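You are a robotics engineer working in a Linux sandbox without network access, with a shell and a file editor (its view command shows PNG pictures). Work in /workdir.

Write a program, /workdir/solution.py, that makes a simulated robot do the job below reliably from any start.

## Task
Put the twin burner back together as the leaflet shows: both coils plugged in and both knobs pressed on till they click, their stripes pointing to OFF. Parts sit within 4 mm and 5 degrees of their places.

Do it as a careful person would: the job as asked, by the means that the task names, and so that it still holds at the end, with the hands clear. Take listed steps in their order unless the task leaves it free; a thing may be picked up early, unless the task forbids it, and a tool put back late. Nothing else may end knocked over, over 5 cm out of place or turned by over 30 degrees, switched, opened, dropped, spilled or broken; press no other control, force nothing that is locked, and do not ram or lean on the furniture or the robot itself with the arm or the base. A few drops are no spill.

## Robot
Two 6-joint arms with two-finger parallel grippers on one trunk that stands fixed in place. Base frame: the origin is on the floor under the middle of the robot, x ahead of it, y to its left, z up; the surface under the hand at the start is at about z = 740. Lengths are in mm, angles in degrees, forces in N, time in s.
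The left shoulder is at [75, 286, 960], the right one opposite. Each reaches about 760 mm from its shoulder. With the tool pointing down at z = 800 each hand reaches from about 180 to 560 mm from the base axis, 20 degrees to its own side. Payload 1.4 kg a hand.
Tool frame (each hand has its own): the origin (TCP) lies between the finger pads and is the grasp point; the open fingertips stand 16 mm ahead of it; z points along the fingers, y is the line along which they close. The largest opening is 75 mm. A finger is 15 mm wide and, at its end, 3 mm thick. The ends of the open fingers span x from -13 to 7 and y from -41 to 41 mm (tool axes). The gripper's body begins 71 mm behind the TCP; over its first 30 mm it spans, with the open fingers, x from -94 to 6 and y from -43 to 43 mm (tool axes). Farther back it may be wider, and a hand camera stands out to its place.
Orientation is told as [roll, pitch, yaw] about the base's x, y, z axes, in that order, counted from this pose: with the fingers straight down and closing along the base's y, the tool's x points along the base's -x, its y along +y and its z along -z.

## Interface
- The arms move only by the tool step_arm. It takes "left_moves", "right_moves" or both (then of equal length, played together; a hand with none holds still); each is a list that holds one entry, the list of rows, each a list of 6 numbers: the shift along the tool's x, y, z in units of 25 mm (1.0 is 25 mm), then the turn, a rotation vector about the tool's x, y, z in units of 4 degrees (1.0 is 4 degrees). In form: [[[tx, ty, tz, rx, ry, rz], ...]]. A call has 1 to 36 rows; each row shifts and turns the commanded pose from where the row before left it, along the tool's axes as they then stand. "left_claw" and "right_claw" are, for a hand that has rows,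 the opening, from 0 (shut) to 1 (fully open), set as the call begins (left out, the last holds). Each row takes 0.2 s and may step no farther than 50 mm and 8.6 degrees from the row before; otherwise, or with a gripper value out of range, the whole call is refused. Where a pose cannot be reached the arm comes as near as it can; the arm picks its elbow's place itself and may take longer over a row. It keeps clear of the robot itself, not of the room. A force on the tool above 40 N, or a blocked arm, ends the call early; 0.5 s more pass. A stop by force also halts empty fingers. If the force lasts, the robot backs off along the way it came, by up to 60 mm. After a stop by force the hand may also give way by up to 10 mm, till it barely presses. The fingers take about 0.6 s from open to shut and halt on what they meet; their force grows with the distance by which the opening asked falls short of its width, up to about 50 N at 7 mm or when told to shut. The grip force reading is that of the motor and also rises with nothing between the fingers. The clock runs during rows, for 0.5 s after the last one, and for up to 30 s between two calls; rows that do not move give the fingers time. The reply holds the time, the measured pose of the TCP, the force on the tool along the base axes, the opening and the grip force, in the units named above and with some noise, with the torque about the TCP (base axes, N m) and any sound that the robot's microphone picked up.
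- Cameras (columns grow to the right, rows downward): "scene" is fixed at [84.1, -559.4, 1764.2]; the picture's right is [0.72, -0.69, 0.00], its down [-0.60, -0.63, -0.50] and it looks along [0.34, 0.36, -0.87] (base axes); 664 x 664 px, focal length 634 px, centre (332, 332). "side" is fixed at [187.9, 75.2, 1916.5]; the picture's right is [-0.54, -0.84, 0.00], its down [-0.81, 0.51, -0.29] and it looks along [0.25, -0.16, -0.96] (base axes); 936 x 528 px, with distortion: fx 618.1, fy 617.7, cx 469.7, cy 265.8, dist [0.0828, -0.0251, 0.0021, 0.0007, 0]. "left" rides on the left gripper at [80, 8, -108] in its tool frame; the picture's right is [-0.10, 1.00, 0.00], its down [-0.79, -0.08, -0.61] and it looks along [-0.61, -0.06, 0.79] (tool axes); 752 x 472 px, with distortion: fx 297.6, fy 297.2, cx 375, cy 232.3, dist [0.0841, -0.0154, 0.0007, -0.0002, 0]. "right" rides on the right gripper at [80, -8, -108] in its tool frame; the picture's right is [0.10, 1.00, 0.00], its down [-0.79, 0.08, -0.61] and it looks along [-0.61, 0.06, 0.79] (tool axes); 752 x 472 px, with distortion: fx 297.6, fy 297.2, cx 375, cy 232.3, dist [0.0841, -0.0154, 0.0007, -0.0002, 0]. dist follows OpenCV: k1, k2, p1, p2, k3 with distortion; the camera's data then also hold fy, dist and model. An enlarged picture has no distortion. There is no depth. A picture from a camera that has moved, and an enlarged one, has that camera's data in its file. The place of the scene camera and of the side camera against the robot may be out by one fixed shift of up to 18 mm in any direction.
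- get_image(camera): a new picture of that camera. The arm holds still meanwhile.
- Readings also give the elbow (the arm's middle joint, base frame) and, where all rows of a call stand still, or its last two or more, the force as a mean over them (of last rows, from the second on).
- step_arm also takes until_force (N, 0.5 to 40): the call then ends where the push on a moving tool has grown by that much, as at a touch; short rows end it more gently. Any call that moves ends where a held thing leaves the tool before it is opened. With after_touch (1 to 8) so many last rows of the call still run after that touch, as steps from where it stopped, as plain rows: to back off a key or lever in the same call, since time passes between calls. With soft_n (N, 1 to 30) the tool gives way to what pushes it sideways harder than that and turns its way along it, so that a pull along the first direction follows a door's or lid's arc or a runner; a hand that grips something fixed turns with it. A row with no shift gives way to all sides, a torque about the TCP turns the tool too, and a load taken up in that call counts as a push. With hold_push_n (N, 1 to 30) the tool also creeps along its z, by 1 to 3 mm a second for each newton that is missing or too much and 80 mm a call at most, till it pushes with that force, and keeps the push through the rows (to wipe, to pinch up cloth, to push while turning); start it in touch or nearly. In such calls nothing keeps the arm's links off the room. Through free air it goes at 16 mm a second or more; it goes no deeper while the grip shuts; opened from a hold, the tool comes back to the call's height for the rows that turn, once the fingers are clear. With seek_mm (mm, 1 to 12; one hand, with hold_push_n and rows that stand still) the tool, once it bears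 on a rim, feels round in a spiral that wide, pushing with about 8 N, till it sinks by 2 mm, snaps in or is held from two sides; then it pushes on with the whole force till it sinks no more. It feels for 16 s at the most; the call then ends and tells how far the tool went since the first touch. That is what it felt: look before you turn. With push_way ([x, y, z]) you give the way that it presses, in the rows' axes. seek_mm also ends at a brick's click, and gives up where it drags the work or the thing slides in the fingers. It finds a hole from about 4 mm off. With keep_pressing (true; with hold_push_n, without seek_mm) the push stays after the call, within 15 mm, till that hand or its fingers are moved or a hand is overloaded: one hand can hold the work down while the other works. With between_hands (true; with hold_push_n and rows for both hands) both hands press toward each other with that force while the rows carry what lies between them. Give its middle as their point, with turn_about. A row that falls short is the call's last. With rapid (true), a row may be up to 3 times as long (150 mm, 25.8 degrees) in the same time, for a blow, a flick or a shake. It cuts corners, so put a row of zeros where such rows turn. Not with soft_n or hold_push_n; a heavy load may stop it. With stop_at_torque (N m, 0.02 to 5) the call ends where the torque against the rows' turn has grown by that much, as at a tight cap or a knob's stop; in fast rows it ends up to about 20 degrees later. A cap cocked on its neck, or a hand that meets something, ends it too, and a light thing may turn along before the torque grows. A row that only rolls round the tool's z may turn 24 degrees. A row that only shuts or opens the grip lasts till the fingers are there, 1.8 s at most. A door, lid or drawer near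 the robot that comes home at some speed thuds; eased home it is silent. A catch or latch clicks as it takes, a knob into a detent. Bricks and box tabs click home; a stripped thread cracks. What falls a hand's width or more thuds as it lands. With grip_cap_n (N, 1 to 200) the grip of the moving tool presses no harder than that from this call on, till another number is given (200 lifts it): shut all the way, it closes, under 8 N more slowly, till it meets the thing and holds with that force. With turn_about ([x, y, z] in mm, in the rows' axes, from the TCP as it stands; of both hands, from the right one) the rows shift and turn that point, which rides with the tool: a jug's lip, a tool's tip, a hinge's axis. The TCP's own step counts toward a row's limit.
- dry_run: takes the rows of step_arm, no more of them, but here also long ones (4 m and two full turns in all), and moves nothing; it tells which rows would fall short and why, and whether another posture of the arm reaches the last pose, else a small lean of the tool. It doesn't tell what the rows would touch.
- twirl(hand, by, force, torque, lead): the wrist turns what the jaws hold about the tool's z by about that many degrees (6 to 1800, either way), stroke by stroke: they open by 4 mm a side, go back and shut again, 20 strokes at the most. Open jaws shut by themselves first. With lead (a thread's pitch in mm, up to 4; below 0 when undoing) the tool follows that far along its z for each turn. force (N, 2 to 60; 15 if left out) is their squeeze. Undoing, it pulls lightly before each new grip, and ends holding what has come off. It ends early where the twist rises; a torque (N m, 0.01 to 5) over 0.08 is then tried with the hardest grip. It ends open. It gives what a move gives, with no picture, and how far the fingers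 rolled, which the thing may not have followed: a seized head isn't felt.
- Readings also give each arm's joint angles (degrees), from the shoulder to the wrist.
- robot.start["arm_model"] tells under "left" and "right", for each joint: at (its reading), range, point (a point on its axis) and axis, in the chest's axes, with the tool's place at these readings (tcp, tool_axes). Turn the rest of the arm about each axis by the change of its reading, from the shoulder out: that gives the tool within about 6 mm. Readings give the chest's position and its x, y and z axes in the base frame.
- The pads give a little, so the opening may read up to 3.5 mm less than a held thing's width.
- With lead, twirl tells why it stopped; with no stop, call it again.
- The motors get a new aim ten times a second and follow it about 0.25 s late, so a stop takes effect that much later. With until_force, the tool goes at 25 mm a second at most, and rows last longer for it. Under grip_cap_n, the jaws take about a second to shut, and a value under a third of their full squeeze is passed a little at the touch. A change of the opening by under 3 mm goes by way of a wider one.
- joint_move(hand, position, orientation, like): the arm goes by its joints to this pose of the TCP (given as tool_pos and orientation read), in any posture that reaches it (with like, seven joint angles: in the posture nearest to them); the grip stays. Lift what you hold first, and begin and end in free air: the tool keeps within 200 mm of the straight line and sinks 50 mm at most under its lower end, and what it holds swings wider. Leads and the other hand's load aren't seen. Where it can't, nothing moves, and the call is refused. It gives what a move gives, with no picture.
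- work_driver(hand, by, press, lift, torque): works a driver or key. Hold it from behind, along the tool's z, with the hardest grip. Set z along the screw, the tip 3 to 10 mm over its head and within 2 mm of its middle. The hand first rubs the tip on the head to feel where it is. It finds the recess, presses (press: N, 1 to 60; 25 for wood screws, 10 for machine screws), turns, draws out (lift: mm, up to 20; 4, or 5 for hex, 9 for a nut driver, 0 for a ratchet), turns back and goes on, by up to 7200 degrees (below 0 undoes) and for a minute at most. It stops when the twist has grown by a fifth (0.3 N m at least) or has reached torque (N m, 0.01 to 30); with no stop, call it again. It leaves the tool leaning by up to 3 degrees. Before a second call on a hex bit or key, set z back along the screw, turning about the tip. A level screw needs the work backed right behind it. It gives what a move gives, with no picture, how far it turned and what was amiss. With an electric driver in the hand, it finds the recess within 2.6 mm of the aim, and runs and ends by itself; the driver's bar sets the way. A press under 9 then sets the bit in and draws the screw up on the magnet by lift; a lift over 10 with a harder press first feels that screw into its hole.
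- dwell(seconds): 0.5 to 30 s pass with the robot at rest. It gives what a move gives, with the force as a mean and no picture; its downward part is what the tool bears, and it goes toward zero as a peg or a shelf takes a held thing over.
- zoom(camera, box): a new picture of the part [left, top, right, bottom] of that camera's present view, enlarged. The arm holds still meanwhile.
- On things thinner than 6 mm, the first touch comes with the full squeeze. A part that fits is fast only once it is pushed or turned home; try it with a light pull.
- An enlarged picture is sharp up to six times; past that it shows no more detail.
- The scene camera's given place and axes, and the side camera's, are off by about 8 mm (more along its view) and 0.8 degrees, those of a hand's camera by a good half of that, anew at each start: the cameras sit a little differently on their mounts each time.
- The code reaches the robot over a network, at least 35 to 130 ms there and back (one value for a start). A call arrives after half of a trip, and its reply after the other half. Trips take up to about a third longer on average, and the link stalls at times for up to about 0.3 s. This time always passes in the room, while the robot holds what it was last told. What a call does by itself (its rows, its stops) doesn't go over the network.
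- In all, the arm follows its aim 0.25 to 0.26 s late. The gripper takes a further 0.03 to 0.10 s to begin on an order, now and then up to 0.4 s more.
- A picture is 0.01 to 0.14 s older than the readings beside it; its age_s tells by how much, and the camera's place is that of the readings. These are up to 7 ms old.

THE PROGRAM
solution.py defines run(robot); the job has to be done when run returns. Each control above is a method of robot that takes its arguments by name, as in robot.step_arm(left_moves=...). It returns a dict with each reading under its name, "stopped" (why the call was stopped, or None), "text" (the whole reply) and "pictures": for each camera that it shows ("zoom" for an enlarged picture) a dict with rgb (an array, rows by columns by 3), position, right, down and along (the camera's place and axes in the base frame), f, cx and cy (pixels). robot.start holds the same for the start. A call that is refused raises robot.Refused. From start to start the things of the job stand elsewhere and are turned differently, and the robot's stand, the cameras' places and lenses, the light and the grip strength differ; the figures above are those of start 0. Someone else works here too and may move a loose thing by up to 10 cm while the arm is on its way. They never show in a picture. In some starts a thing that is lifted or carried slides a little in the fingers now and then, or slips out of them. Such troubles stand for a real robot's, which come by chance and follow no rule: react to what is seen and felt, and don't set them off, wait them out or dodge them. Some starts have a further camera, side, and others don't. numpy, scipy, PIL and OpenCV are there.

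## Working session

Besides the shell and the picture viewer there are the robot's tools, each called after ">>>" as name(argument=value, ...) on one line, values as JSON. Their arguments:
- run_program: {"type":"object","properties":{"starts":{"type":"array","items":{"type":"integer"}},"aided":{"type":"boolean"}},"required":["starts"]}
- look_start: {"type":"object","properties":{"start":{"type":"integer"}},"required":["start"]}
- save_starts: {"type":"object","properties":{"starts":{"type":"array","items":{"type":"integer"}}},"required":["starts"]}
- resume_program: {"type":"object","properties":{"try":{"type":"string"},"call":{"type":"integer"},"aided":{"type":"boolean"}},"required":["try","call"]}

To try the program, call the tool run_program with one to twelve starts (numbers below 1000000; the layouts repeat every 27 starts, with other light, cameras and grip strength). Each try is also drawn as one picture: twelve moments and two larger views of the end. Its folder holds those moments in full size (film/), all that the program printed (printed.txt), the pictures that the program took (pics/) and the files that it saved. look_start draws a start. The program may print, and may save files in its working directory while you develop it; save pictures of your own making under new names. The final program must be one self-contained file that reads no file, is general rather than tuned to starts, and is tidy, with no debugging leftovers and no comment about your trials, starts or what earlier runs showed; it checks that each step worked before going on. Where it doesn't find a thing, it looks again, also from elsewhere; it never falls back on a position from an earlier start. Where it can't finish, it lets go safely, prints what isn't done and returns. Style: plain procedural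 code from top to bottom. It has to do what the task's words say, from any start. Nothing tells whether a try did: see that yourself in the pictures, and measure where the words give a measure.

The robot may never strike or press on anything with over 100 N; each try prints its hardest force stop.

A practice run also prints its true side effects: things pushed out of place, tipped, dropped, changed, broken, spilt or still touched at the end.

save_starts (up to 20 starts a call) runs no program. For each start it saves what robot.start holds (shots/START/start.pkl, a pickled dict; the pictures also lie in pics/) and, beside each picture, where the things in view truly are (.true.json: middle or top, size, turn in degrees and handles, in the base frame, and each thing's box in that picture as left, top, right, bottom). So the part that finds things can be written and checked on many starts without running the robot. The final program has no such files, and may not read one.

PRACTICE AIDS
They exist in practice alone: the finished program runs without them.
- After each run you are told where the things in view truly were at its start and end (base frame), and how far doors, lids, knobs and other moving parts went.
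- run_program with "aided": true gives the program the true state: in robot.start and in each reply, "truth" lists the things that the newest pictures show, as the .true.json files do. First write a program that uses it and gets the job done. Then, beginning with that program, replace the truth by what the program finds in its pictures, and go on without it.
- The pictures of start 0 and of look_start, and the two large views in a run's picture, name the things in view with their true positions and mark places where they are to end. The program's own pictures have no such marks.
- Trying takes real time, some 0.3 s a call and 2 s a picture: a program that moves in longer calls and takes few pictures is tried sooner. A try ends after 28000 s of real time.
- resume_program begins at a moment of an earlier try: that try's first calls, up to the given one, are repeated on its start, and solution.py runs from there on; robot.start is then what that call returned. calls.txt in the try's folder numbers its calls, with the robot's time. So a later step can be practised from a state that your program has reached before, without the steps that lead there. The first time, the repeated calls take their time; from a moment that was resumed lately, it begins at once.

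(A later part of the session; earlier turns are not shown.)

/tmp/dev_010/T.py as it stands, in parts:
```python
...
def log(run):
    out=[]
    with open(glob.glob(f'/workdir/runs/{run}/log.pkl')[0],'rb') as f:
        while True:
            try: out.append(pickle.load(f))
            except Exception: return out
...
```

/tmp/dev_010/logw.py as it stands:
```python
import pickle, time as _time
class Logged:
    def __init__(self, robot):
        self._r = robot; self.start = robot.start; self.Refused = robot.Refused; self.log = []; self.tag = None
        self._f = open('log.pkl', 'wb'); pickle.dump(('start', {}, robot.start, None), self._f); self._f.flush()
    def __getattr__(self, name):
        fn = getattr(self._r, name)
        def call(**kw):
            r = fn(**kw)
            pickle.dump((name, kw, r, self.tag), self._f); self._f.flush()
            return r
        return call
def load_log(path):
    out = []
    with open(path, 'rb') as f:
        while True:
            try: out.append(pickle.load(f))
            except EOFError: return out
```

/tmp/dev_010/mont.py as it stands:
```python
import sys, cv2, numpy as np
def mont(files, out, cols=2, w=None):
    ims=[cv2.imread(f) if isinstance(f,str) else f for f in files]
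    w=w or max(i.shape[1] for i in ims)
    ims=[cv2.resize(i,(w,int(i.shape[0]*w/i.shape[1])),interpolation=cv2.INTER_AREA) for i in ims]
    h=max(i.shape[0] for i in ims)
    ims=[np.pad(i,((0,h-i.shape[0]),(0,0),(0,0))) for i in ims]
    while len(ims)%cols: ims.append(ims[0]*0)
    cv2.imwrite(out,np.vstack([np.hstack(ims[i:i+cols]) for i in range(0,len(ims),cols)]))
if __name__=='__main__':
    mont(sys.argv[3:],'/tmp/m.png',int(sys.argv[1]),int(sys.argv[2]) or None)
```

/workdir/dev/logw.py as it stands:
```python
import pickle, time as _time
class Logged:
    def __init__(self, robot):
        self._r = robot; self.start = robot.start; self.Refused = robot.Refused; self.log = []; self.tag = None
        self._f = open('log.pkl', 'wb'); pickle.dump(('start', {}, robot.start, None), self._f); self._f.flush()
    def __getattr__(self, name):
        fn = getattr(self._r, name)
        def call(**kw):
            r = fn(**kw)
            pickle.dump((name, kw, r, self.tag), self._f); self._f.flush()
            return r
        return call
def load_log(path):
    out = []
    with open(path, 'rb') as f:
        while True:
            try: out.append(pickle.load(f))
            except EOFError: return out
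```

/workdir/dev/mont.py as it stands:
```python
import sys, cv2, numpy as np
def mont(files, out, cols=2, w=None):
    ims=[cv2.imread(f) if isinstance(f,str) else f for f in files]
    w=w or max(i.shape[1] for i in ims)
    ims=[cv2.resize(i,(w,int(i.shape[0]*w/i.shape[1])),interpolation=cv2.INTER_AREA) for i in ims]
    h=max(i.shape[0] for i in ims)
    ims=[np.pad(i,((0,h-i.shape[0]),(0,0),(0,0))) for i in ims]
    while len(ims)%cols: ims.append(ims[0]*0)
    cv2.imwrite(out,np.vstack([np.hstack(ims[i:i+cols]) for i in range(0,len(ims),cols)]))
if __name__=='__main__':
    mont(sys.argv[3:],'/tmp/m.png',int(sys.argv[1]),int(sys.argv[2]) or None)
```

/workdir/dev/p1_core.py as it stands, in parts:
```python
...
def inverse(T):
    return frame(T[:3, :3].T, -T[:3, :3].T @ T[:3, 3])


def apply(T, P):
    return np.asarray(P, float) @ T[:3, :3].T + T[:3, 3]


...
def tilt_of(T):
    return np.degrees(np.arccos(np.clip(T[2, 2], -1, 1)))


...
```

View /tmp/v.png

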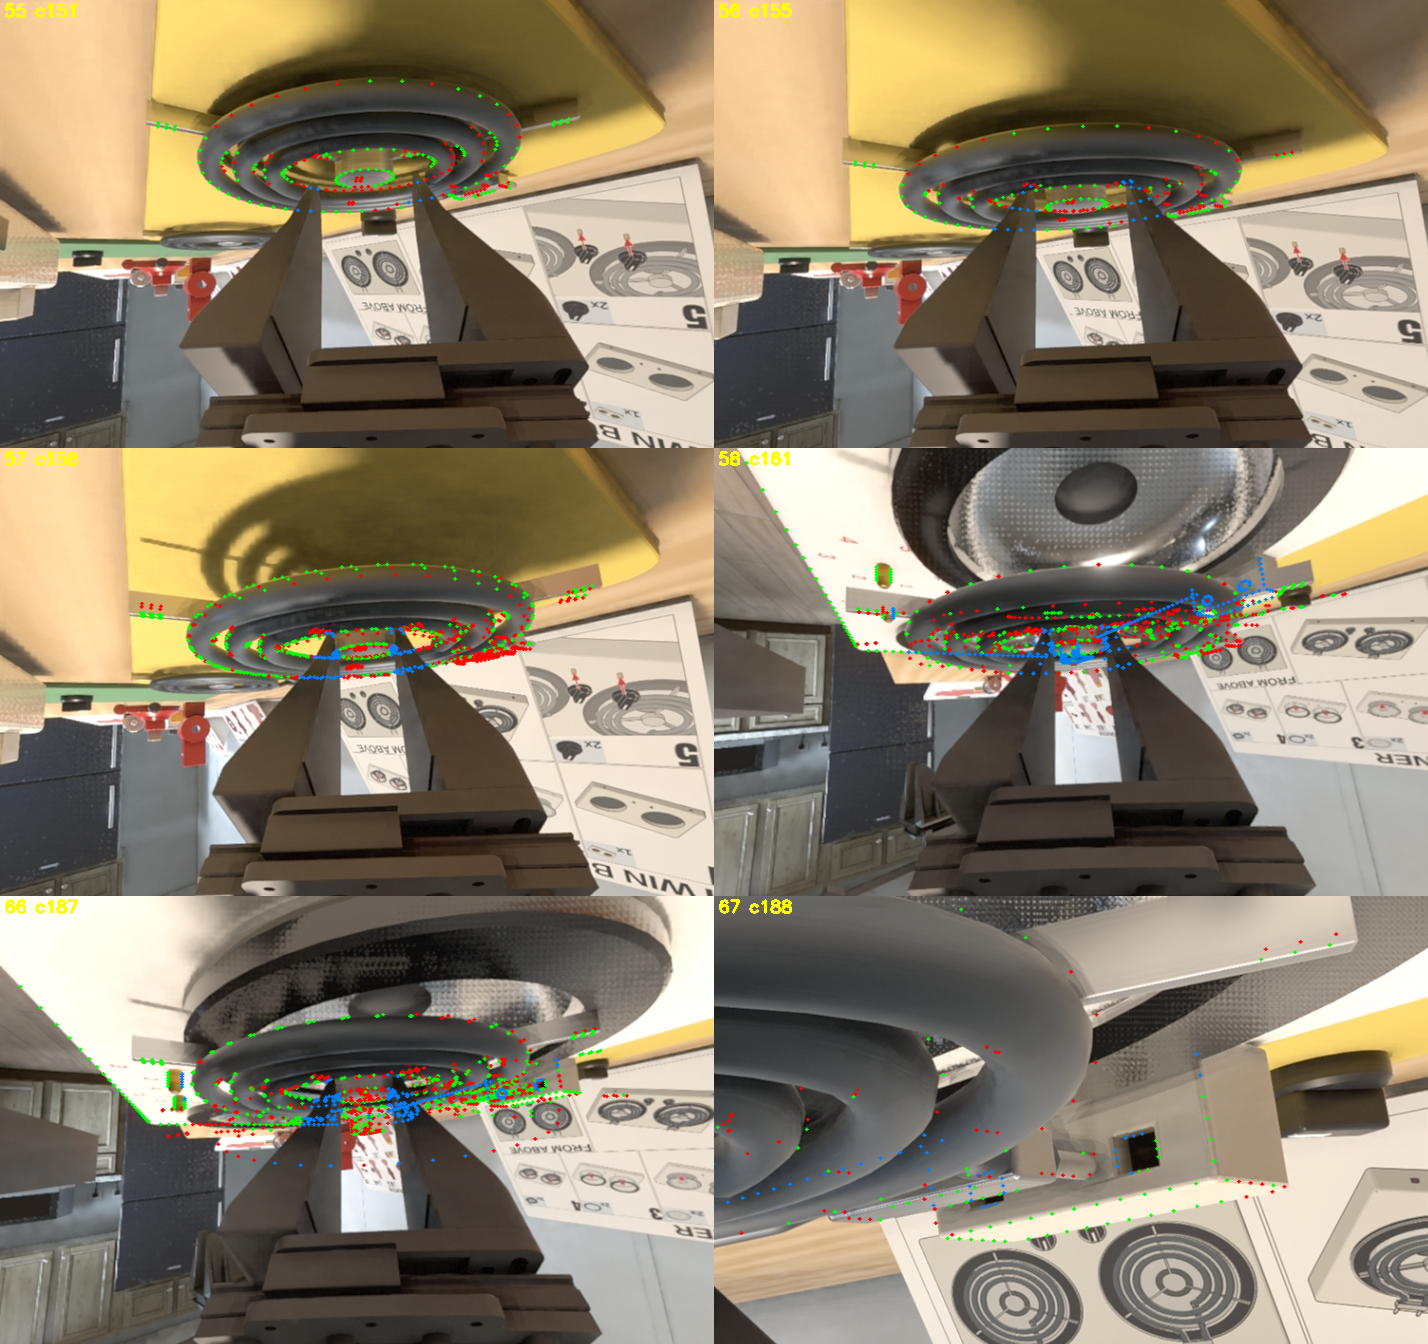

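```bash
cd /workdir; dev/py dev/tl.py 014_start3 110 142 F | grep -v "genexpr" | cut -c1-170; dev/py dev/tl.py 014_start5 120 145 F | grep -v "genexpr" | cut -c1-170
```

```text
110     {'right_claw': 0.0} w 0.0 F [-11.42, 0.14, -4.21]  []
110 190 play swing r [ 465.5 -320.4  959. ] err [-1.2  0.9 -2.   0.1  0.3 -0.1]
111   view 41 r f298
112   view 42 r f718
113     {'right_claw': 0.48} w 35.8 F [-15.5, 1.4, -1.7]  []
113 192 play swing r [ 515.6 -337.1  848.8] err [ 1.2  1.5 -4.7 -0.   0.4 -0.4]
114     {'right_claw': 0.48} w 35.8 F [-0.14, 0.62, 3.16]  []
114 194 play glide r [ 515.5 -339.9  810.3] err [ 1.1 -1.3 -4.4 -0.2  0.7 -0.1]
115   view 43 r f477
116     {} w 35.8 F [0.13, 0.85, 3.5]  []
116 196 play glide r [ 511.1 -340.2  774.8] err [-5.9  0.8 -7.3  0.1  1.7  0.4]
117   view 44 r f435
118     {} w 35.8 F [8.33, -0.36, -1.17]  []
118 197 play settle r [ 513.3 -339.8  770.8] err [-3.5  0.6 -5.9  0.   0.7  0. ]
119     {} w 35.8 F [11.44, 0.11, -2.49]  []
119 198 play settle r [ 516.9 -340.9  771.8] err [-0.1 -0.5 -4.7 -0.   0.1  0. ]
120     {} w 35.8 F [0.1, 0.35, 5.22]  []
120 200 play glide r [ 514.6 -339.8  765.4] err [-2.3  0.8  0.3  0.3  0.6  0.3]
121   view 45 r f419
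121 MSG pick off ring [-2.3 -0.2 -1.9  0.1  0.7  0.3] q [-5.9 65.3 54.  61.5 89.7 -4.1]
122     {'right_claw': 0.0} w 15.5 F [4.29, -0.01, 6.24]  []
123     {} w 0.0 F [0.54, 0.45, -4.3]  []
123 203 play glide r [ 513.8 -339.5  784.6] err [-1.   0.1  1.2 -0.  -0.1 -0.1]
124   view 46 r f417
124 MSG FAIL ring -1 the ring has slipped out of the fingers
125     {} w 0.0 F [0.3, 0.3, -0.1] stopped in row 1 (right hand): the held thing left the tool; the comma []
125 204 play glide r [ 513.8 -339.4  784. ] err [  0.    0.1 -69.5  -0.    0.    0.1]
125 MSG FAIL ring -1 a move was cut short: stopped in row 1 (right hand): the held thing left the tool; the commanded pose is now the measured one
126     {'right_claw': 0.5333333333333333} w 40.0 F [-0.38, 0.26, -0.35]  []
127     {} w 40.0 F [6.2, -0.4, -3.0]  []
127 208 play glide r [ 512.3 -339.7  817.5] err [-1.5 -0.7 -1.4  0.1  0.4 -0. ]
128     {} w 40.0 F [0.3, 0.8, -4.1]  []
128 209 play glide r [ 515.6 -340.   853.4] err [ 3.3 -0.3 -0.1 -0.1 -1.   0. ]
129     {'right_claw': 0.0} w 0.0 F [10.55, -2.05, 3.25]  []
129 211 play swing r [ 461.4 -320.   960.7] err [-5.3  1.3 -0.3  0.2  0.6 -0. ]
130   view 47 r f298
131   view 48 r f710
132     {'right_claw': 0.48} w 36.1 F [-15.6, 2.7, -1.7]  []
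132 214 play swing r [ 511.  -338.5  853.1] err [-1.7 -1.8 -0.4  0.   0.7 -0.3]
133     {'right_claw': 0.48} w 36.1 F [1.02, 0.38, 3.13]  []
133 215 play glide r [ 509.5 -336.7  812.4] err [-3.2  0.1 -3.2 -0.2  1.   0.1]
134   view 49 r f472
135     {} w 36.1 F [1.13, 1.14, 3.18]  []
135 217 play glide r [ 513.  -338.7  782. ] err [0.3 1.  0.2 0.3 0.5 0. ]
136   view 50 r f453
137     {} w 36.1 F [1.81, -0.76, 4.18]  []
137 220 play glide r [ 508.5 -338.   765.7] err [-4.5  1.7  0.  -0.   0.6  0.2]
138   view 51 r f417
138 MSG pick off ring [-4.2  0.8 -1.7 -0.4  0.5  0.2] q [-5.7 62.4 59.5 58.2 90.  -3.8]
139     {'right_claw': 0.0} w 16.8 F [3.88, -0.41, 5.23]  []
140     {} w 16.8 F [0.21, -0.66, -5.78]  []
140 223 play glide r [ 508.3 -338.4  780.4] err [-0.5 -1.3 -3.2 -0.7  0.2  0.1]
141   view 52 r f416
141 MSG hold ring 0.8 [ 3.4  0.1  1.   0.1  0.7 -0. ] w 16.8
142     {} w 16.8 F [0.0, -0.8, -4.9]  []
142 225 play glide r [ 511.  -339.6  852.5] err [ 2.7 -1.2  0.  -0.1 -1.1 -0.1]
120   view 43 r f505
121     {} w 36.0 F [0.63, -0.72, 3.58]  []
121 201 play glide r [ 495.8 -317.6  785.1] err [-0.2 -1.4  0.4 -0.   0.3 -0. ]
122   view 44 r f480
123     {} w 36.0 F [0.89, -1.18, 3.84]  []
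123 202 play settle r [ 493.7 -316.4  778.2] err [-3.5 -0.5 -1.2 -0.3  0.4  0. ]
124     {} w 36.0 F [-11.5, -0.75, 1.33]  []
124 203 play settle r [ 497.  -315.7  776.8] err [-0.1  0.1 -3.3  0.   0.2  0.1]
125     {} w 36.0 F [-13.45, -1.35, 2.13]  []
125 205 play glide r [ 496.  -316.5  767.5] err [-1.4 -0.8 -0.4  0.1  0.1  0.1]
126   view 45 r f446
126 MSG pick off ring [-1.3  0.2 -3.   0.4  0.2  0.1] q [  2.   59.4  64.6  54.5  85.4 -34.3]
127     {'right_claw': 0.0} w 16.0 F [-7.85, -1.41, 2.45]  []
128     {} w 16.0 F [0.34, -0.97, -5.84]  []
128 208 play glide r [ 495.5 -316.1  782.2] err [-0.8  0.2 -3.2  0.   0.4  0. ]
129   view 46 r f443
129 MSG hold ring 0.9 [-0.1  0.8 -0.1 -0.  -0.  -0. ] w 16.0
130     {} w 16.0 F [-0.3, -0.5, -6.2]  []
130 210 play glide r [ 496.8 -315.6  857.8] err [ 1.2  0.5  0.8 -0.1 -0.8  0.1]
131     {} w 15.7 F [10.2, 9.8, -0.9]  []
131 213 play swing r [329.3  16.9 851.7] err [-4.8 -2.1 -5.3 -0.7  1.1  0.6]
132     {} w 15.7 F [1.43, 2.55, 1.28]  []
132 214 play glide r [330.1  12.2 839.5] err [-4.  -6.8 -4.1 -1.1  0.7 -0.3]
133   view 47 r f298
133 MSG hold ring 0.5 [0. 0. 0. 0. 0. 0.] w 15.7
133     fit track_base 0.75 88 [362.5  44.8 798.5] yaw -2.7 tilt 0.2 d [ 2.5 -1.5  0.9 -0.  -0.   0.5]
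134     {} w 15.7 F [-7.42, -6.31, 0.28]  []
134 217 play glide r [333.9  16.1 824.5] err [-3.  -1.2 -2.  -0.6  0.5  0.2]
135   view 48 r f298
135 MSG hold ring 0.6 [ 0.5  1.3  8.8 -4.9  0.   0. ] w 15.7
135     fit track_base 0.74 73 [361.8  45.7 798.5] yaw -2.6 tilt 0.4 d [-0.7  0.8  0.   0.2  0.   0. ]
136     {} w 15.7 F [-8.03, -10.39, -1.06]  []
136 219 play settle r [334.4  19.4 830.2] err [ 0.3  1.7  3.2  0.4 -0.2  0.2]
137     {} w 15.7 F [-5.13, -7.22, 0.1]  []
137 220 play settle r [334.9  18.3 828. ] err [ 0.8  0.5  2.4  0.2 -0.3  0.1]
138     {} w 15.7 F [-7.4, -10.24, -0.61]  []
138 221 play settle r [334.   17.5 824.9] err [-0.2 -0.4 -0.4 -0.2  0.2  0.2]
139   view 49 r f298
139 MSG hold ring 0.6 [ 0.4  0.1 -0.3  0.2  1.2 -0.1] w 15.7
139     fit track_base 0.62 69 [359.6  45.9 799.3] yaw -2.4 tilt 0.3 d [-2.2  0.2  0.8 -0.1  0.   0.3]
140     {} w 15.7 F [8.99, 9.56, -1.33]  []
140 223 play settle r [334.2  17.9 826.2] err [ 0.4 -0.1  1.6  0.1 -0.3 -0.1]
141     {} w 15.7 F [-1.41, -3.34, 5.13]  []
141 224 play glide r [333.5  18.  824. ] err [-1.2 -0.4  3.7  0.1  0.1  0.6]
141 MSG lay ring [-0.5 -0.2  8.3  0.1  0.1  0.6] drop 4.8
142     {'right_claw': 0.36933333333333335} w 27.5 F [-2.28, -3.9, 3.71]  []
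143     {} w 27.6 F [-0.6, 0.2, -5.6]  []
143 228 play glide r [334.1  16.5 852.4] err [ 0.4 -0.9 -2.2 -0.4  0.  -0.1]
144   view 50 r f298
144     fit track_base 0.78 100 [360.8  45.6 800.3] yaw -2.4 tilt 0.2 d [ 1.2 -0.2  1.  -0.3 -0.  -0. ]
144 MSG inspect ring 0.5 [-0.2  0.3  0.4 -0.1  0.4  0. ]
144 STATE ring-1 [360.78  45.63 800.35] -2.4065568809532336
145     {} w 27.6 F [9.2, -0.3, 2.3]  []
145 232 play swing r [ 293.3 -399.5  961.5] err [ 3.3  0.5  1.5 -0.2 -0.1  0.1]
```

```bash
cd /workdir; ls runs; cat > /tmp/rp.py <<'E'
from T import *
import os
for run in sorted(os.listdir('/workdir/runs')):
    if not os.path.exists(f'/workdir/runs/{run}/log.pkl'): continue
    L=log(run)
    for i,(t,d) in enumerate(L):
        if t=='msg' and d['text'].startswith('pick off '+sys.argv[1]):
            c=[x for tt,x in L[i:] if tt=='call'][:12]; h='left' if 'left_moves' in c[0]['kw'] else 'right'
            pl=[x for tt,x in L[:i] if tt=='play'][-1]; pc=[x for tt,x in L[:i] if tt=='call' and x['name']=='step_arm'][-1]
            T=pl['tool']; fit_=[x for tt,x in L[:i] if tt=='fit'][-1]['result']['pose']
            tips=apply(inverse(fit_)@T,[[4,0,16],[-9,0,16]])
            print(run,h[0],'tilt %.0f'%(180-tilt_of(T)),'tips z',tips[:,2].round(1),'r',np.hypot(tips[:,0],tips[:,1]).round(1),'Fz',pc['reply'][h+'_mean force'][2],'G',c[0]['reply'][h+'_grip_force'],'w',[x['reply'][h+'_width'] for x in c if x['name']=='step_arm'][:7])
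E
dev/py /tmp/rp.py ring
```

```text
002_start0
003_start0
004_start0
004_start2
004_start5
005_start0
005_start12
005_start17
005_start19
006_start13
006_start3
006_start6
006_start9
007_start0
007_start1
007_start10
007_start11
007_start16
007_start18
007_start19
007_start4
007_start6
007_start9
008_start0
008_start4
008_start9
009_start0
009_start4
009_start9
010_start0
010_start4
010_start9
011_start0
011_start4
011_start9
012_start4
013_start0
013_start4
013_start9
014_start0
014_start1
014_start2
014_start3
014_start5
014_start9Traceback (most recent call last):
  File "/tmp/rp.py", line 6, in <module>
    for i,(t,d) in enumerate(L):
          ^^^^^
ValueError: too many values to unpack (expected 2)
```

```bash
cd /workdir; sed -i "s/    if not os.path.exists/    if run<'008' or not os.path.exists/" /tmp/rp.py; dev/py /tmp/rp.py ring
```

```text
013_start0 l tilt 1 tips z [0.1 0.1] r [76.8 76.7] Fz 4.58 G 50.1 w [16.1, 16.1, 16.1, 16.1, 16.1, 16.1, 16.1]
013_start0 r tilt 4 tips z [-0.4 -0.3] r [77.7 77.7] Fz 2.53 G 49.6 w [16.4, 16.4, 16.4, 16.4, 16.4, 16.4, 16.4]
013_start4 l tilt 1 tips z [ 0.1 -0. ] r [77.8 77.4] Fz 4.23 G 50.4 w [16.4, 16.4, 16.4, 16.4, 16.4, 16.4, 16.4]
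013_start4 r tilt 3 tips z [-1.4 -1.4] r [76.5 76.3] Fz 1.76 G 50.7 w [16.7, 16.7, 16.7, 16.7, 16.7, 16.7, 16.7]
013_start9 l tilt 1 tips z [0.4 0.5] r [74.4 74.8] Fz 3.25 G 54.0 w [16.3, 16.3, 16.3, 16.3, 16.3, 16.3, 16.3]
013_start9 r tilt 1 tips z [-0.3 -0.4] r [75.2 74.9] Fz 4.51 G 54.1 w [16.7, 16.6, 16.6, 16.6, 16.6, 16.6, 16.6]
014_start0 l tilt 1 tips z [-0.2 -0.2] r [76.5 76.4] Fz 3.97 G 50.8 w [15.9, 15.9, 15.9, 15.9, 15.9, 15.9, 15.9]
014_start0 r tilt 5 tips z [-0.2 -0.4] r [81.2 80.9] Fz 3.74 G 49.9 w [16.2, 16.2, 16.2, 15.6, 15.6, 15.6, 15.6]
014_start1 l tilt 1 tips z [0.4 0.3] r [77.8 77.5] Fz 2.59 G 58.4 w [16.0, 16.0, 15.9, 15.9, 15.9, 15.9, 15.9]
014_start1 r tilt 21 tips z [-2.4  2.6] r [84.3 83.1] Fz 9.61 G 59.1 w [16.6, 16.6, 16.6, 16.5, 16.5, 16.5, 16.5]
014_start2 l tilt 1 tips z [-0.4 -0.5] r [77.2 76.7] Fz 4.6 G 53.1 w [16.3, 16.3, 16.3, 16.3, 16.3, 16.3, 16.3]
014_start2 r tilt 4 tips z [-1.7 -1.7] r [76.1 76.7] Fz 1.44 G 53.4 w [16.4, 16.4, 16.4, 16.4, 16.4, 16.4, 16.4]
014_start3 l tilt 1 tips z [1.7 1.8] r [77. 77.] Fz 2.34 G 54.0 w [16.3, 16.3, 16.3, 16.5, 16.5, 16.5, 16.5]
014_start3 r tilt 1 tips z [-0.8 -1. ] r [77.2 76.7] Fz 5.22 G 53.8 w [15.5, 0.0, 0.0, 40.0, 40.0, 40.0, 0.0]
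014_start3 r tilt 1 tips z [-0.6 -0.7] r [76.6 75.8] Fz 4.18 G 53.9 w [16.8, 16.8, 16.8, 16.8, 16.8, 16.8, 16.8]
014_start5 l tilt 1 tips z [1. 1.] r [75.4 75.7] Fz 1.62 G 53.8 w [16.5, 16.5, 16.5, 16.5, 16.5, 16.5, 16.5]
014_start5 r tilt 4 tips z [-2. -2.] r [77.7 77.5] Fz 2.13 G 54.5 w [16.0, 16.0, 16.0, 15.7, 15.7, 15.7, 15.7]
014_start9 l tilt 0 tips z [-0.5 -0.6] r [78.1 77.6] Fz 4.7 G 54.1 w [16.5, 16.5, 16.5, 16.5, 16.5, 16.5, 16.5]
014_start9 r tilt 1 tips z [-0.2 -0.3] r [77.8 77. ] Fz 3.49 G 54.1 w [16.7, 16.7, 16.7, 16.7, 16.7, 16.7, 16.7]
```

```bash
cd /workdir; dev/py dev/tl.py 014_start1 551 568 F | cut -c1-170; dev/py dev/tl.py 014_start9 268 306 F | cut -c1-170
```

```text
551     {} w 39.9 F [-5.8, 3.5, -4.4]  []
551 739 play swing r [ 292.2 -401.3  958.3] err [ 2.2 -1.3 -1.7 -0.1 -0.2  0. ]
552     {'left_claw': 0.0} w 0.0 F [-13.93, 9.7, -5.24]  []
552 743 play swing l [485.7  14.4 942.2] err [-3.9 -2.8 -2.7 -0.4  0.7 -0.4]
553   view 160 l f298
554   view 161 l f1482
554     fit <genexpr> 0.97 90 [723.5 -72.6 743.2] yaw -159.0 tilt 0.6 d [ 7.3 -3.1 -6.   0.6  0.1  6. ]
554     fit <genexpr> 0.97 90 [723.5 -72.6 743.2] yaw -158.9 tilt 0.6 d [ 7.4 -3.5 -5.6  0.6  0.2 -8.9]
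554     fit <genexpr> 0.73 69 [723.5 -72.6 743.1] yaw 20.7 tilt 1.2 d [ 7.  -3.5 -6.2  0.9  0.7  5.7]
555     {} w 0.0 F [8.7, 1.6, 1.4]  []
555 750 play swing l [290.9 400.5 958.7] err [ 0.9  0.5 -1.3  0.3  0.3 -0.2]
556     {'right_claw': 0.6666666666666666} w 49.8 F [-18.1, -6.2, 0.9]  []
556 755 play swing r [698.1 -77.9 850.2] err [-2.5  2.8 -3.3  0.1  0.6  0.4]
557     {'right_claw': 0.6666666666666666} w 49.8 F [-16.47, -5.35, 2.12]  []
557 756 play glide r [705.7 -80.6 809.6] err [ 0.3 -1.6 -2.6 -0.2  0.3 -0.3]
558   view 162 r f1309
558     fit <genexpr> 0.79 82 [726.3 -80.5 742.8] yaw -160.3 tilt 1.0 d [-0.3 -0.2  0.2 -1.2  0.7 -1.4]
559     {} w 49.8 F [-18.67, -5.45, 2.82]  []
559 758 play glide r [709.2 -86.8 776.9] err [-4.  -2.3 -4.2 -0.3  0.8  0. ]
560   view 163 r f1489
560     fit <genexpr> 0.78 83 [726.1 -80.2 742.6] yaw -160.2 tilt 1.1 d [-0.1  0.3 -0.2  0.   0.1  0.1]
561     {} w 49.8 F [-11.31, -3.09, 2.87]  []
561 760 play settle r [721.7 -81.2 789.8] err [ 8.9  3.2 14.   0.9 -2.4  0.1]
562     {} w 49.8 F [0.22, 1.01, 2.85]  []
562 761 play settle r [712.9 -84.5 777.5] err [-0.  -0.1  1.2 -0.1  0.1  0.2]
563     {} w 49.8 F [-16.42, -6.3, 3.51]  []
563 763 play glide r [717.9 -80.3 770.7] err [ 4.9  4.   6.3  0.4 -1.3  0.2]
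564     {} w 49.8 F [15.78, 5.28, -3.96]  []
564 764 play glide r [716.2 -84.7 765.2] err [ 3.2 -0.4  2.3  0.3 -0.7 -0.2]
565   view 164 r f1490
565     fit <genexpr> 0.71 79 [728.9 -79.2 744.4] yaw -161.0 tilt 1.8 d [ 2.7  1.1  1.7 -0.3  0.6 -0.8]
565 MSG pick off knob [ 0.3 -1.8 -3.6  0.6 -1.3  0.6] q [18.8 82.6 31.3 12.1 91.1  0.7]
566     {'right_claw': 0.0} w 0.0 F [5.98, 2.13, -3.17]  []
566 MSG FAIL knob 1 the fingers missed the knob
567     {'right_claw': 0.5333333333333333} w 40.0 F [4.38, 1.57, -3.09]  []
568     {} w 40.0 F [18.9, 7.1, -4.0]  []
568 770 play glide r [708.8 -88.1 798.6] err [ 1.7  0.  -2.2  0.1 -0.1 -0.1]
268     {} w 11.3 F [0.31, -0.26, 2.76]  []
268 410 play settle r [268.4  29.6 842.3] err [-0.1 -0.  -0.2 -0.  -0.   0. ]
269   view 97 r f298
270   view 98 r f798
270     fit <genexpr> 0.94 98 [273.6  29.1 813.5] yaw -2.8 tilt 0.4 d [-0.2  0.   0.5  0.1 -0.  -0.1]
270 MSG hold knob 0.9 [ 0.2  0.  -0.5 -0.1 -0.   0. ] w 11.3
270     fit track_base 0.67 70 [360.7  -6.2 798.5] yaw -2.8 tilt 0.2 d [-0.  -0.1  0.5 -0.  -0.1 -0.1]
270 MSG off [ 0.  -0.2 14.2 -0.1 -0.4 -0.2] miss [-0.   0.2  0.5  0.   0.2  0.1]
270 MSG push [ 0.  -0.2 14.2 -0.1 -0.4 -0.2] trail [ 0.3  1.2  0.7 -1.1  0.8  0.8] [ 0.3 -0.3  2.8]
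271     {} w 11.3 F [-1.11, -0.85, 3.45]  []
271 MSG push [ 0.9 -0.4 11.5  0.1  0.  -0.3] trail [-0.2  1.5  0.5 -1.2 -1.  -0.9] [-1.1 -0.8  3.4]
272     {} w 11.3 F [0.59, 0.66, 4.64]  []
272 MSG push [-1.9  0.2  7.1 -0.   0.   0.2] trail [ 0.3  1.5  0.6 -1.1  0.7 -0.5] [0.6 0.7 4.6]
273     {} w 11.3 F [-0.64, 0.06, 3.89]  []
273 MSG push [ 0.1 -1.1  3.  -0.2  0.2 -0.2] trail [-0.3  1.3  0.8 -1.4  0.1 -0.2] [-0.6  0.1  3.9]
274     {} w 11.3 F [0.55, 1.1, 5.73]  ['heard: snap']
274 MSG pushed knob [-2.3  0.6  1.9 -0.2  0.1  0.2] True 4
275     {} w 11.3 F [-1.41, -1.84, -0.17]  []
276     {'right_claw': 0.4} w 29.7 F [-1.62, -1.93, -0.55]  []
277     {} w 29.7 F [-1.0, -1.4, -4.6]  []
277 420 play glide r [268.   29.6 865.8] err [ 0.6 -0.2 -0.6 -0.  -0.  -0. ]
278   view 99 r f298
278     fit track_base 0.79 79 [360.3  -8.1 799.9] yaw -2.9 tilt 0.1 d [-0.4 -1.9  1.4 -0.1  0.1 -0.1]
279   view 100 r f1500
279     fit <genexpr> 0.81 103 [272.1  27.9 802.2] yaw -1.8 tilt 1.2 d [-1.3  0.3  1.2  0.2  1.2  1.1]
279 MSG inspect knob 0.8 [-1.3  0.2  1.2  0.2  1.2  1.1]
279 STATE knob1 [360.27  -8.11 799.9 ] -2.8730805733202716
280     {'right_claw': 0.0} w 0.0 F [-12.61, -7.68, -3.65]  []
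280 423 play swing r [500.3 -68.  937.2] err [ 1.8 -3.6 -2.1  0.2 -0.3 -0.6]
281   view 101 r f298
282   view 102 r f1498
282     fit <genexpr> 0.95 91 [692.5 -29.3 747.4] yaw -6.0 tilt 0.7 d [ 4.1  1.9 -3.3 -0.6  0.4 -6. ]
282     fit <genexpr> 0.95 91 [692.5 -29.3 747.4] yaw -6.1 tilt 0.7 d [ 4.3  0.7 -4.  -0.5  0.5  8.9]
282     fit <genexpr> 0.72 69 [693.  -29.1 746.9] yaw 173.9 tilt 0.4 d [ 4.6  2.1 -3.8 -0.4  0.2 -6.1]
283     {'right_claw': 0.6933333333333334} w 51.3 F [-17.8, -7.5, -0.6]  []
283 427 play swing r [661.  -42.4 849.6] err [-4.  -1.5 -3.9 -0.5  0.9 -0. ]
284     {'right_claw': 0.6933333333333334} w 51.3 F [2.38, 1.84, 3.12]  []
284 429 play glide r [667.6 -42.6 805.6] err [ 2.5 -1.6 -1.6  0.2 -0.2 -0. ]
285   view 103 r f1500
285     fit <genexpr> 0.81 79 [692.8 -26.5 745.3] yaw -6.3 tilt 0.2 d [ 1.5  0.8 -0.3  0.4 -0.7 -0.3]
286     {} w 51.3 F [-17.2, -9.7, 2.86]  []
286 431 play glide r [681.6 -32.1 773.1] err [-1.9 -1.8 -0.8 -0.4  0.7 -0. ]
287   view 104 r f1498
287     fit <genexpr> 0.43 43 [693.7 -23.  746.7] yaw -7.8 tilt 1.0 d [ 0.8  3.5  1.5 -0.8 -0.1 -1.5]
287     fit <genexpr> 0.74 74 [697.3 -20.3 746.8] yaw -7.9 tilt 0.7 d [ 5.8  3.1 -1.3 -0.3  0.7 -1.5]
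288     {} w 51.3 F [-13.72, -7.28, 3.27]  []
288 433 play settle r [693.5 -22.4 780.1] err [ 6.2  2.6  9.6  0.5 -1.7  0.2]
289     {} w 51.3 F [4.86, 1.89, 0.96]  []
289 434 play settle r [688.2 -24.2 761.6] err [ 0.2  0.3 -9.  -0.1  0.1  0.1]
290     {} w 51.3 F [-22.67, -12.25, 12.08] stopped in row 4 (right hand): the force on the tool passed its limit  []
290 436 play glide r [691.2 -24.9 758.9] err [29.7 10.9 44.1  4.1 -8.3 -0.1]
290 MSG FAIL knob -1 a move was cut short: stopped in row 4 (right hand): the force on the tool passed its limit at 40 N (the readings are from after the stop); the comma
291     {'right_claw': 0.6839999999999999} w 51.3 F [-2.95, -1.4, -1.22]  []
292     {} w 51.3 F [16.6, 8.5, -2.6]  []
292 439 play glide r [677.6 -30.9 811.5] err [ 3.4  1.2 14.2  0.6 -1.6 -0. ]
293     {} w 51.3 F [-1.2, -1.2, -5.3]  []
293 441 play glide r [678.3 -30.6 862.9] err [ 0.7  0.3  9.4  0.4 -0.9  0. ]
294     {'right_claw': 0.0} w 0.3 F [12.71, 7.3, 2.61]  []
294 443 play swing r [495.1 -64.9 942.1] err [-3.5 -0.6  2.7  0.2 -0.2  0.3]
295   view 105 r f298
296   view 106 r f1504
296     fit <genexpr> 0.95 91 [690.6 -23.6 749.5] yaw -5.7 tilt 0.5 d [ 1.8  1.2 -1.7 -0.2  0.4 -5.7]
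296     fit <genexpr> 0.95 90 [690.6 -23.6 749.5] yaw -5.7 tilt 0.5 d [ 2.2  0.1 -2.1 -0.2  0.4  9.3]
296     fit <genexpr> 0.73 70 [691.1 -23.4 749.1] yaw 174.3 tilt 0.3 d [ 2.6  1.3 -1.9 -0.   0.3 -5.7]
297     {'right_claw': 0.6933333333333334} w 51.3 F [-14.5, -5.8, 0.0]  []
297 448 play swing r [665.9 -37.5 865.6] err [ 2.6 -1.9 12.1  0.6 -0.9 -0.1]
298     {'right_claw': 0.6933333333333334} w 51.3 F [1.17, -0.14, 3.59]  []
298 449 play glide r [665.2 -32.3 821.8] err [ 2.   3.3 12.5  0.5 -1.1  0.1]
299   view 107 r f1495
299     fit <genexpr> 0.81 79 [691.1 -23.6 745.4] yaw -6.4 tilt 0.5 d [ 0.7  0.1  0.1 -0.3 -0.5 -0.8]
300     {} w 51.3 F [-17.19, -9.31, 2.69]  []
300 452 play glide r [680.1 -27.7 774.7] err [-1.8 -0.4  0.6 -0.   0.4  0.2]
301   view 108 r f1498
301     fit <genexpr> 0.71 71 [695.7 -21.2 745.1] yaw -7.0 tilt 1.4 d [ 4.6  2.3 -0.3 -0.4  1.2 -0.6]
302     {} w 51.3 F [-16.38, -9.17, 2.68]  []
302 454 play settle r [682.2 -26.7 765.6] err [-3.5 -1.5 -3.2 -0.3  0.6  0. ]
303     {} w 51.3 F [1.62, -0.1, 1.18]  []
303 455 play settle r [695.6 -20.9 773. ] err [ 9.6  4.1  4.2  1.  -2.5 -0.1]
304     {} w 51.3 F [-29.8, -15.6, 4.6] stopped in row 5 (right hand): the force on the tool passed its limit  []
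304 456 play glide r [689.8 -23.5 751.3] err [ 13.5   5.9 -11.5   1.9  -2.5  -0.1]
304 MSG FAIL knob -1 a move was cut short: stopped in row 5 (right hand): the force on the tool passed its limit at 40 N (the readings are from after the stop); the comma
305     {'right_claw': 0.6839999999999999} w 51.3 F [-6.03, -3.15, -1.93]  []
306     {} w 51.3 F [16.6, 8.0, -3.8]  []
306 460 play glide r [676.1 -29.3 790.8] err [ 3.6  1.7  6.3  0.5 -1.2 -0. ]
```

```bash
cd /workdir; dev/py dev/tl.py 014_start2 290 360 | cut -c1-170
```

```text
290 438 play glide l [652.8  27.4 754.8] err [ 2.  -0.7  4.  -0.1 -0.4  0.1]
291 439 play glide l [653.9  26.3 754.5] err [ 3.1 -1.7  5.2 -0.3 -0.8 -0.2]
292   view 105 l f1490
292     fit <genexpr> 0.71 69 [659.   24.  738.3] yaw 84.7 tilt 2.1 d [-0.5 -0.8  0.  -0.1 -0.5 -2.4]
292 MSG pick off knob [ 3.6 -1.3  1.3 -0.2 -0.2  2.2] q [24.1 73.1 49.   8.4 91.7  1.8]
293     {'left_claw': 0.0} w 32.5 F [0.88, 0.09, 3.95]  []
294 443 play glide l [652.   27.5 766.1] err [-3.   1.7 -6.7  0.4  0.8  0. ]
295   view 106 l f1481
295     fit <genexpr> 0.75 50 [657.5  26.3 749.7] yaw 85.0 tilt 2.7 d [-0.1  1.1  0.2  0.6 -0.2  0.3]
295 MSG hold knob 0.8 [ 0.2  1.  -0.5 -0.7  0.1  0.2] w 32.5
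296 444 play glide l [653.1  27.5 848.1] err [ 1.1  0.  -2.3  0.  -0.1  0. ]
297 449 play swing l [292.2 425.6 850.3] err [-0.3 -0.2 -0.2  0.2  0.6  0.4]
298 451 play glide l [292.1 425.2 834.1] err [-0.4 -0.6  0.2  0.3  0.   0. ]
299   view 107 l f298
299 MSG spot [0. 0. 0.]
300 453 play glide l [291.8 426.9 773.5] err [-0.7  1.1 -0.4  0.5 -0.1 -0. ]
301 455 play glide l [294.5 424.7 766.7] err [ 2.  -1.1  2.4 -0.1 -0.8 -0.2]
302     {'left_claw': 0.62} w 46.5 F [-0.23, -0.05, 0.27]  []
303 459 play glide l [295.  423.7 802.4] err [ 0.5 -1.6  0.2 -0.  -0.1 -0.1]
304 460 play glide l [297.9 426.2 854. ] err [ 2.9  2.5  0.5  0.8 -0.7  0.1]
305     {'left_claw': 0.0} w 0.0 F [-8.79, -3.19, -0.72]  []
305 465 play swing l [321.6 428.1 886.7] err [-1.5 -1.1  0.3 -0.3  0.2 -0. ]
306   view 108 l f1437
306     fit <genexpr> 0.77 62 [292.7 422.3 747.9] yaw 64.2 tilt 1.6 d [-0.  -0.2  1.8  1.5  0.4  4.2]
306     fit <genexpr> 0.74 61 [292.7 422.3 747.9] yaw 64.3 tilt 1.7 d [ -0.2  -0.3   1.7   1.5   0.7 -10.7]
306     fit <genexpr> 0.52 41 [292.6 422.5 746.7] yaw -109.1 tilt 5.6 d [-0.3 -0.1  0.5  3.3  4.5 -4. ]
307     {'left_claw': 0.4533333333333333} w 34.1 F [7.7, 4.4, -1.2]  []
307 468 play swing l [288.9 415.9 852.6] err [-2.9 -3.5 -0.9 -0.8  0.9 -1. ]
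308     {'left_claw': 0.4533333333333333} w 34.1 F [0.04, -0.78, 3.89]  []
308 470 play glide l [291.4 419.  818. ] err [-0.4 -0.4 -0.8 -0.1  0.3  0.1]
309   view 109 l f1072
309     fit <genexpr> 0.84 77 [292.8 424.8 748.8] yaw 64.6 tilt 1.8 d [ 0.2  0.4 -0.6  0.   0.4  0.4]
310 472 play glide l [291.1 421.  787.9] err [-1.  -0.9 -0.8 -0.2  0.1 -0. ]
311   view 110 l f1434
311     fit <genexpr> 0.81 76 [293.9 424.8 748.4] yaw 64.6 tilt 1.5 d [ 1.1 -0.  -0.4 -0.8  0.4  0. ]
312 473 play settle l [293.3 422.2 783.3] err [ 0.1  0.1 -0.1  0.1 -0.1 -0.2]
313 475 play glide l [297.8 420.2 774. ] err [ 4.4 -2.   2.2 -0.9 -1.  -0.1]
314   view 111 l f1328
314     fit <genexpr> 0.16 13 [293.9 425.2 748.7] yaw 65.4 tilt 1.7 d [-0.   0.3  0.2  0.1  0.2  0.8]
314     fit <genexpr> 0.28 24 [298.4 424.6 749.9] yaw 62.7 tilt 3.3 d [-0.1  0.  -0.2  1.2  1.4 -1.9]
314 MSG FAIL knob -1 the knob is not where it was seen
315     {'left_claw': 0.5333333333333333} w 40.5 F [0.18, -0.4, 0.08]  []
316 479 play glide l [296.6 420.1 807.5] err [-1.1  0.9 -1.1 -0.   0.1  0.2]
317     {'right_claw': 0.0} w 0.0 F [-12.4, -8.17, -3.77]  []
317 484 play swing r [502.9 -55.4 934.7] err [ 2.9  3.7 -1.8  0.2 -0.6  0.1]
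318   view 112 r f298
319   view 113 r f1517
319     fit <genexpr> 0.29 26 [537.9 208.7 742.5] yaw -1.7 tilt 7.3 d [ 0.2  1.8  0.8  7.3 -0.3 -1.7]
319     fit <genexpr> 0.29 26 [537.7 208.9 742.3] yaw 178.5 tilt 7.2 d [ 0.3  1.9  0.9  7.2 -0.2 -1.4]
319     fit <genexpr> 0.14 13 [533.3 209.7 738.1] yaw -15.2 tilt 1.6 d [-0.2  0.8  0.5  1.3  0.8 -0.2]
320 488 play swing r [ 289.1 -397.3  958. ] err [-0.9  2.7 -2.   0.1  0.5  0.4]
321 490 play glide l [299.9 422.  853. ] err [ 2.5  0.9 -0.5  0.3 -0.4  0. ]
322     {'left_claw': 0.0} w 0.1 F [-13.45, 7.16, -4.61]  []
322 494 play swing l [500.9  65.4 951. ] err [-2.4 -1.3  0.   0.1  0.6 -0.2]
323   view 114 l f298
324   view 115 l f1556
324     fit <genexpr> 0.32 30 [ 500.6 -542.2  749.3] yaw -25.9 tilt 2.7 d [ 0.2 -0.2  0.1 -2.7  0.2  4.1]
324     fit <genexpr> 0.29 27 [ 500.  -542.4  748.5] yaw -1.5 tilt 2.1 d [-0.2 -0.9 -0.2 -1.3 -1.7 -1.6]
324     fit <genexpr> 0.33 31 [ 500.4 -541.6  749.5] yaw -15.3 tilt 2.4 d [ 0.2  0.3  0.6 -2.2  0.7 -0.3]
325   view 116 l f1547
325     fit <genexpr> 0.37 35 [ 588.9 -554.9  750.1] yaw -24.7 tilt 5.0 d [-0.4  0.3  0.9 -4.8 -1.3  5.1]
325     fit <genexpr> 0.38 35 [ 582.2 -561.1  745.4] yaw 14.3 tilt 3.8 d [ 0.3  1.1  0.1  2.9 -2.4 -0.6]
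325     fit <genexpr> 0.37 35 [ 581.9 -560.3  745.9] yaw -164.1 tilt 3.2 d [-0.2  2.   0.2  2.5 -2.   0.9]
326   view 117 l f1513
326     fit <genexpr> 0.40 40 [ 719.3 -501.7  748.6] yaw -53.6 tilt 7.0 d [ 3.   0.3 -0.1  1.5 -6.8  6.5]
326     fit <genexpr> 0.42 42 [ 720.3 -502.2  748.6] yaw 128.1 tilt 9.1 d [ 4.2  0.2 -0.1  1.1 -9.1  8.4]
326     fit <genexpr> 0.42 42 [ 719.8 -502.1  748.6] yaw 128.2 tilt 8.1 d [ 3.1 -0.8 -0.2  2.  -7.9 -6.6]
327   view 118 l f1543
327     fit <genexpr> 0.22 23 [ 503.2 -644.4  747.3] yaw 90.8 tilt 3.2 d [-1.2  0.4  0.4  1.9  2.5  0.8]
327     fit <genexpr> 0.24 25 [ 502.2 -648.3  746. ] yaw 99.3 tilt 1.7 d [ 0.9  0.5  0.2  1.7  0.2 -5.7]
327     fit <genexpr> 0.23 23 [ 500.7 -648.5  746. ] yaw 121.5 tilt 1.8 d [-0.4  0.6  0.2  1.7  0.6  1.5]
328 502 play swing l [288.  402.9 959.2] err [-2.   2.9 -0.8  1.   0.8  0.1]
329     {'right_claw': 0.0} w 0.0 F [-12.18, -0.52, -4.29]  []
329 505 play swing r [ 487.7 -310.6  955.8] err [-0.4  4.2 -3.4  0.2  0.6  0.4]
330   view 119 r f298
331   view 120 r f1544
331     fit <genexpr> 0.30 28 [ 486.7 -585.   738.5] yaw -178.6 tilt 16.0 d [ 0.8  3.2 -0.2 15.9 -1.5  1.6]
331     fit <genexpr> 0.16 16 [ 508.3 -577.1  757.7] yaw 118.5 tilt 4.9 d [ 0.8 -0.1 -1.1  4.8 -0.9 -1.6]
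331     fit <genexpr> 0.17 16 [ 508.1 -577.   758.3] yaw 75.5 tilt 2.2 d [ 0.6 -0.  -0.5  2.2 -0.3  0.5]
332   view 121 r f1544
332     fit <genexpr> 0.21 19 [ 590.6 -612.8  737.4] yaw -105.7 tilt 4.5 d [-1.1 -0.6  0.  -2.4  3.8 -0.8]
332     fit <genexpr> 0.24 21 [ 592.9 -611.3  738.7] yaw -93.9 tilt 6.0 d [-0.4 -1.1 -0.3 -4.6  3.8 -4. ]
332     fit <genexpr> 0.17 17 [ 591.2 -613.5  738.1] yaw -70.5 tilt 5.9 d [-0.5  0.3  0.7  5.7  1.5  4.5]
333 509 play swing r [ 289.  -396.9  958.3] err [-1.   3.1 -1.7 -0.   0.7  0.4]
334     {'left_claw': 0.0} w 0.1 F [-13.71, -0.43, -5.19]  []
334 512 play swing l [479.1 323.1 966.2] err [-0.5 -0.6 -2.3  0.1  0.4  0.2]
335   view 122 l f298
336 514 play swing l [288.1 399.7 959. ] err [-1.9 -0.3 -1.  -0.1  0.6  0.1]
337     {'right_claw': 0.0} w 0.0 F [-8.41, -0.56, -2.88]  []
337 516 play swing r [ 337.5 -315.6  962.6] err [-1.1  2.8 -2.9  0.1  0.3  0.1]
338   view 123 r f298
339   view 124 r f1514
339     fit <genexpr> 0.19 16 [ 487.7 -590.   753.8] yaw -1.4 tilt 3.3 d [ 0.3 -0.4  0.6 -3.3 -0.2 -1.5]
339     fit <genexpr> 0.16 14 [ 484.8 -590.8  752.1] yaw 178.6 tilt 1.7 d [-0.7 -0.5 -0.2 -1.7 -0.5 -1.4]
339     fit <genexpr> 0.26 24 [ 485.9 -579.5  752.9] yaw 89.7 tilt 1.5 d [-0.1 -0.   0.1  0.2 -1.4 -0.3]
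340   view 125 r f1542
340     fit <genexpr> 0.13 12 [ 492.4 -681.9  743.6] yaw -150.8 tilt 1.7 d [-1.1 -0.7 -0.5 -0.1  1.7 -0.8]
340     fit <genexpr> 0.12 11 [ 496.3 -679.9  745.1] yaw -158.3 tilt 0.5 d [-0.2  0.6 -0.4 -0.5  0.1  6.7]
340     fit <genexpr> 0.16 14 [ 488.3 -683.7  741.6] yaw 29.3 tilt 0.3 d [ 0.3 -0.8  0.4  0.2 -0.2 -0.7]
341   view 126 r f1503
341     fit <genexpr> 0.33 30 [ 591.  -606.2  742.3] yaw -94.7 tilt 10.9 d [ 4.1 -2.5 -0.6 -5.4 -9.4 10.6]
341     fit <genexpr> 0.27 25 [ 587.7 -605.   743.6] yaw 85.3 tilt 3.6 d [ 0.6 -1.   0.5 -3.5 -0.9 -4.7]
341     fit <genexpr> 0.33 30 [ 589.1 -604.4  743.5] yaw -90.7 tilt 8.8 d [ 3.3  0.4  1.2 -0.7 -8.8 -0.6]
342 521 play swing r [ 287.4 -397.   958.9] err [-2.6  3.  -1.1  0.2  0.6  0.3]
343     {'left_claw': 0.0} w 0.1 F [-8.16, -0.12, -3.63]  []
343 523 play swing l [316.6 323.9 975.5] err [-0.4 -2.4 -0.8 -0.3  0.1 -0. ]
344   view 127 l f298
345   view 128 l f1526
345     fit <genexpr> 0.78 70 [299.7 418.6 749.3] yaw 66.9 tilt 0.8 d [ 0.4  0.1 -0.8  0.8  0.2  6.9]
345     fit <genexpr> 0.77 69 [299.7 418.6 749.4] yaw 67.0 tilt 0.8 d [-0.5  0.7 -1.3  0.7  0.3 -8. ]
345     fit <genexpr> 0.56 50 [299.8 418.4 749.9] yaw -118.7 tilt 3.4 d [ 0.6  0.4 -0.3  0.  -3.4  1.3]
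346     {'left_claw': 0.4533333333333333} w 34.1 F [0.7, -0.6, 4.4]  []
346 527 play swing l [297.1 414.  853.2] err [-1.7 -1.9 -0.3 -0.3  0.5 -0.7]
347     {'left_claw': 0.4533333333333333} w 34.1 F [0.1, -0.44, 3.42]  []
347 529 play glide l [297.3 414.1 819.4] err [-1.6 -1.8 -0.9 -0.2  0.4  0. ]
348   view 129 l f1086
348     fit <genexpr> 0.85 78 [298.9 423.  748.9] yaw 67.2 tilt 1.7 d [ 0.5  1.2 -2.2  0.8  0.6  0.3]
349 531 play glide l [297.9 417.6 787.6] err [-0.5 -2.4 -1.2 -0.4  0.1 -0.2]
350   view 130 l f1438
350     fit <genexpr> 0.79 74 [300.2 423.3 748.5] yaw 67.3 tilt 1.4 d [ 1.2  0.4 -0.4 -0.8  0.4  0.1]
351 532 play settle l [299.  419.4 782.9] err [-0.6 -1.  -0.7 -0.3  0.2 -0. ]
352 534 play glide l [299.5 418.8 776. ] err [-0.3 -2.   4.1 -0.1 -0.2 -0.2]
353 536 play glide l [301.  419.5 775.4] err [ 1.2 -1.2  5.  -0.1 -0.2 -0.2]
354   view 131 l f1352
354     fit <genexpr> 0.50 43 [302.5 424.3 748.9] yaw 71.1 tilt 1.6 d [ 2.3  1.   0.5  0.4 -2.5  3.8]
354     fit <genexpr> 0.50 43 [302.4 424.2 749.3] yaw 70.8 tilt 1.8 d [ 1.  -0.3 -0.4  0.3 -2.8  3.4]
354 MSG FAIL knob -1 the knob is not where it was seen
355     {'left_claw': 0.5333333333333333} w 40.1 F [0.0, -0.74, 0.52]  []
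356 540 play glide l [299.8 420.  810.1] err [-1.8  1.5 -0.8  0.4  0.6  0.2]
357     {'right_claw': 0.0} w 0.0 F [-12.1, -8.27, -3.72]  []
357 544 play swing r [501.7 -55.2 933.4] err [ 1.7  4.  -3.1  0.1 -0.6  0. ]
358   view 132 r f298
359   view 133 r f1513
359     fit <genexpr> 0.29 26 [543.9 208.  742.7] yaw -1.6 tilt 7.6 d [-0.2  2.1  0.9  7.6 -0.2 -1.6]
359     fit <genexpr> 0.30 27 [544.8 207.7 742.9] yaw 177.7 tilt 7.4 d [ 0.7  1.8  1.   7.3 -0.9 -2.2]
359     fit <genexpr> 0.14 13 [534.2 212.5 735.5] yaw -14.0 tilt 2.8 d [-0.9  0.   0.6  0.6  2.7  1. ]
360 549 play swing r [ 289.4 -398.8  957.9] err [-0.6  1.2 -2.1 -0.1  0.4  0.4]
```

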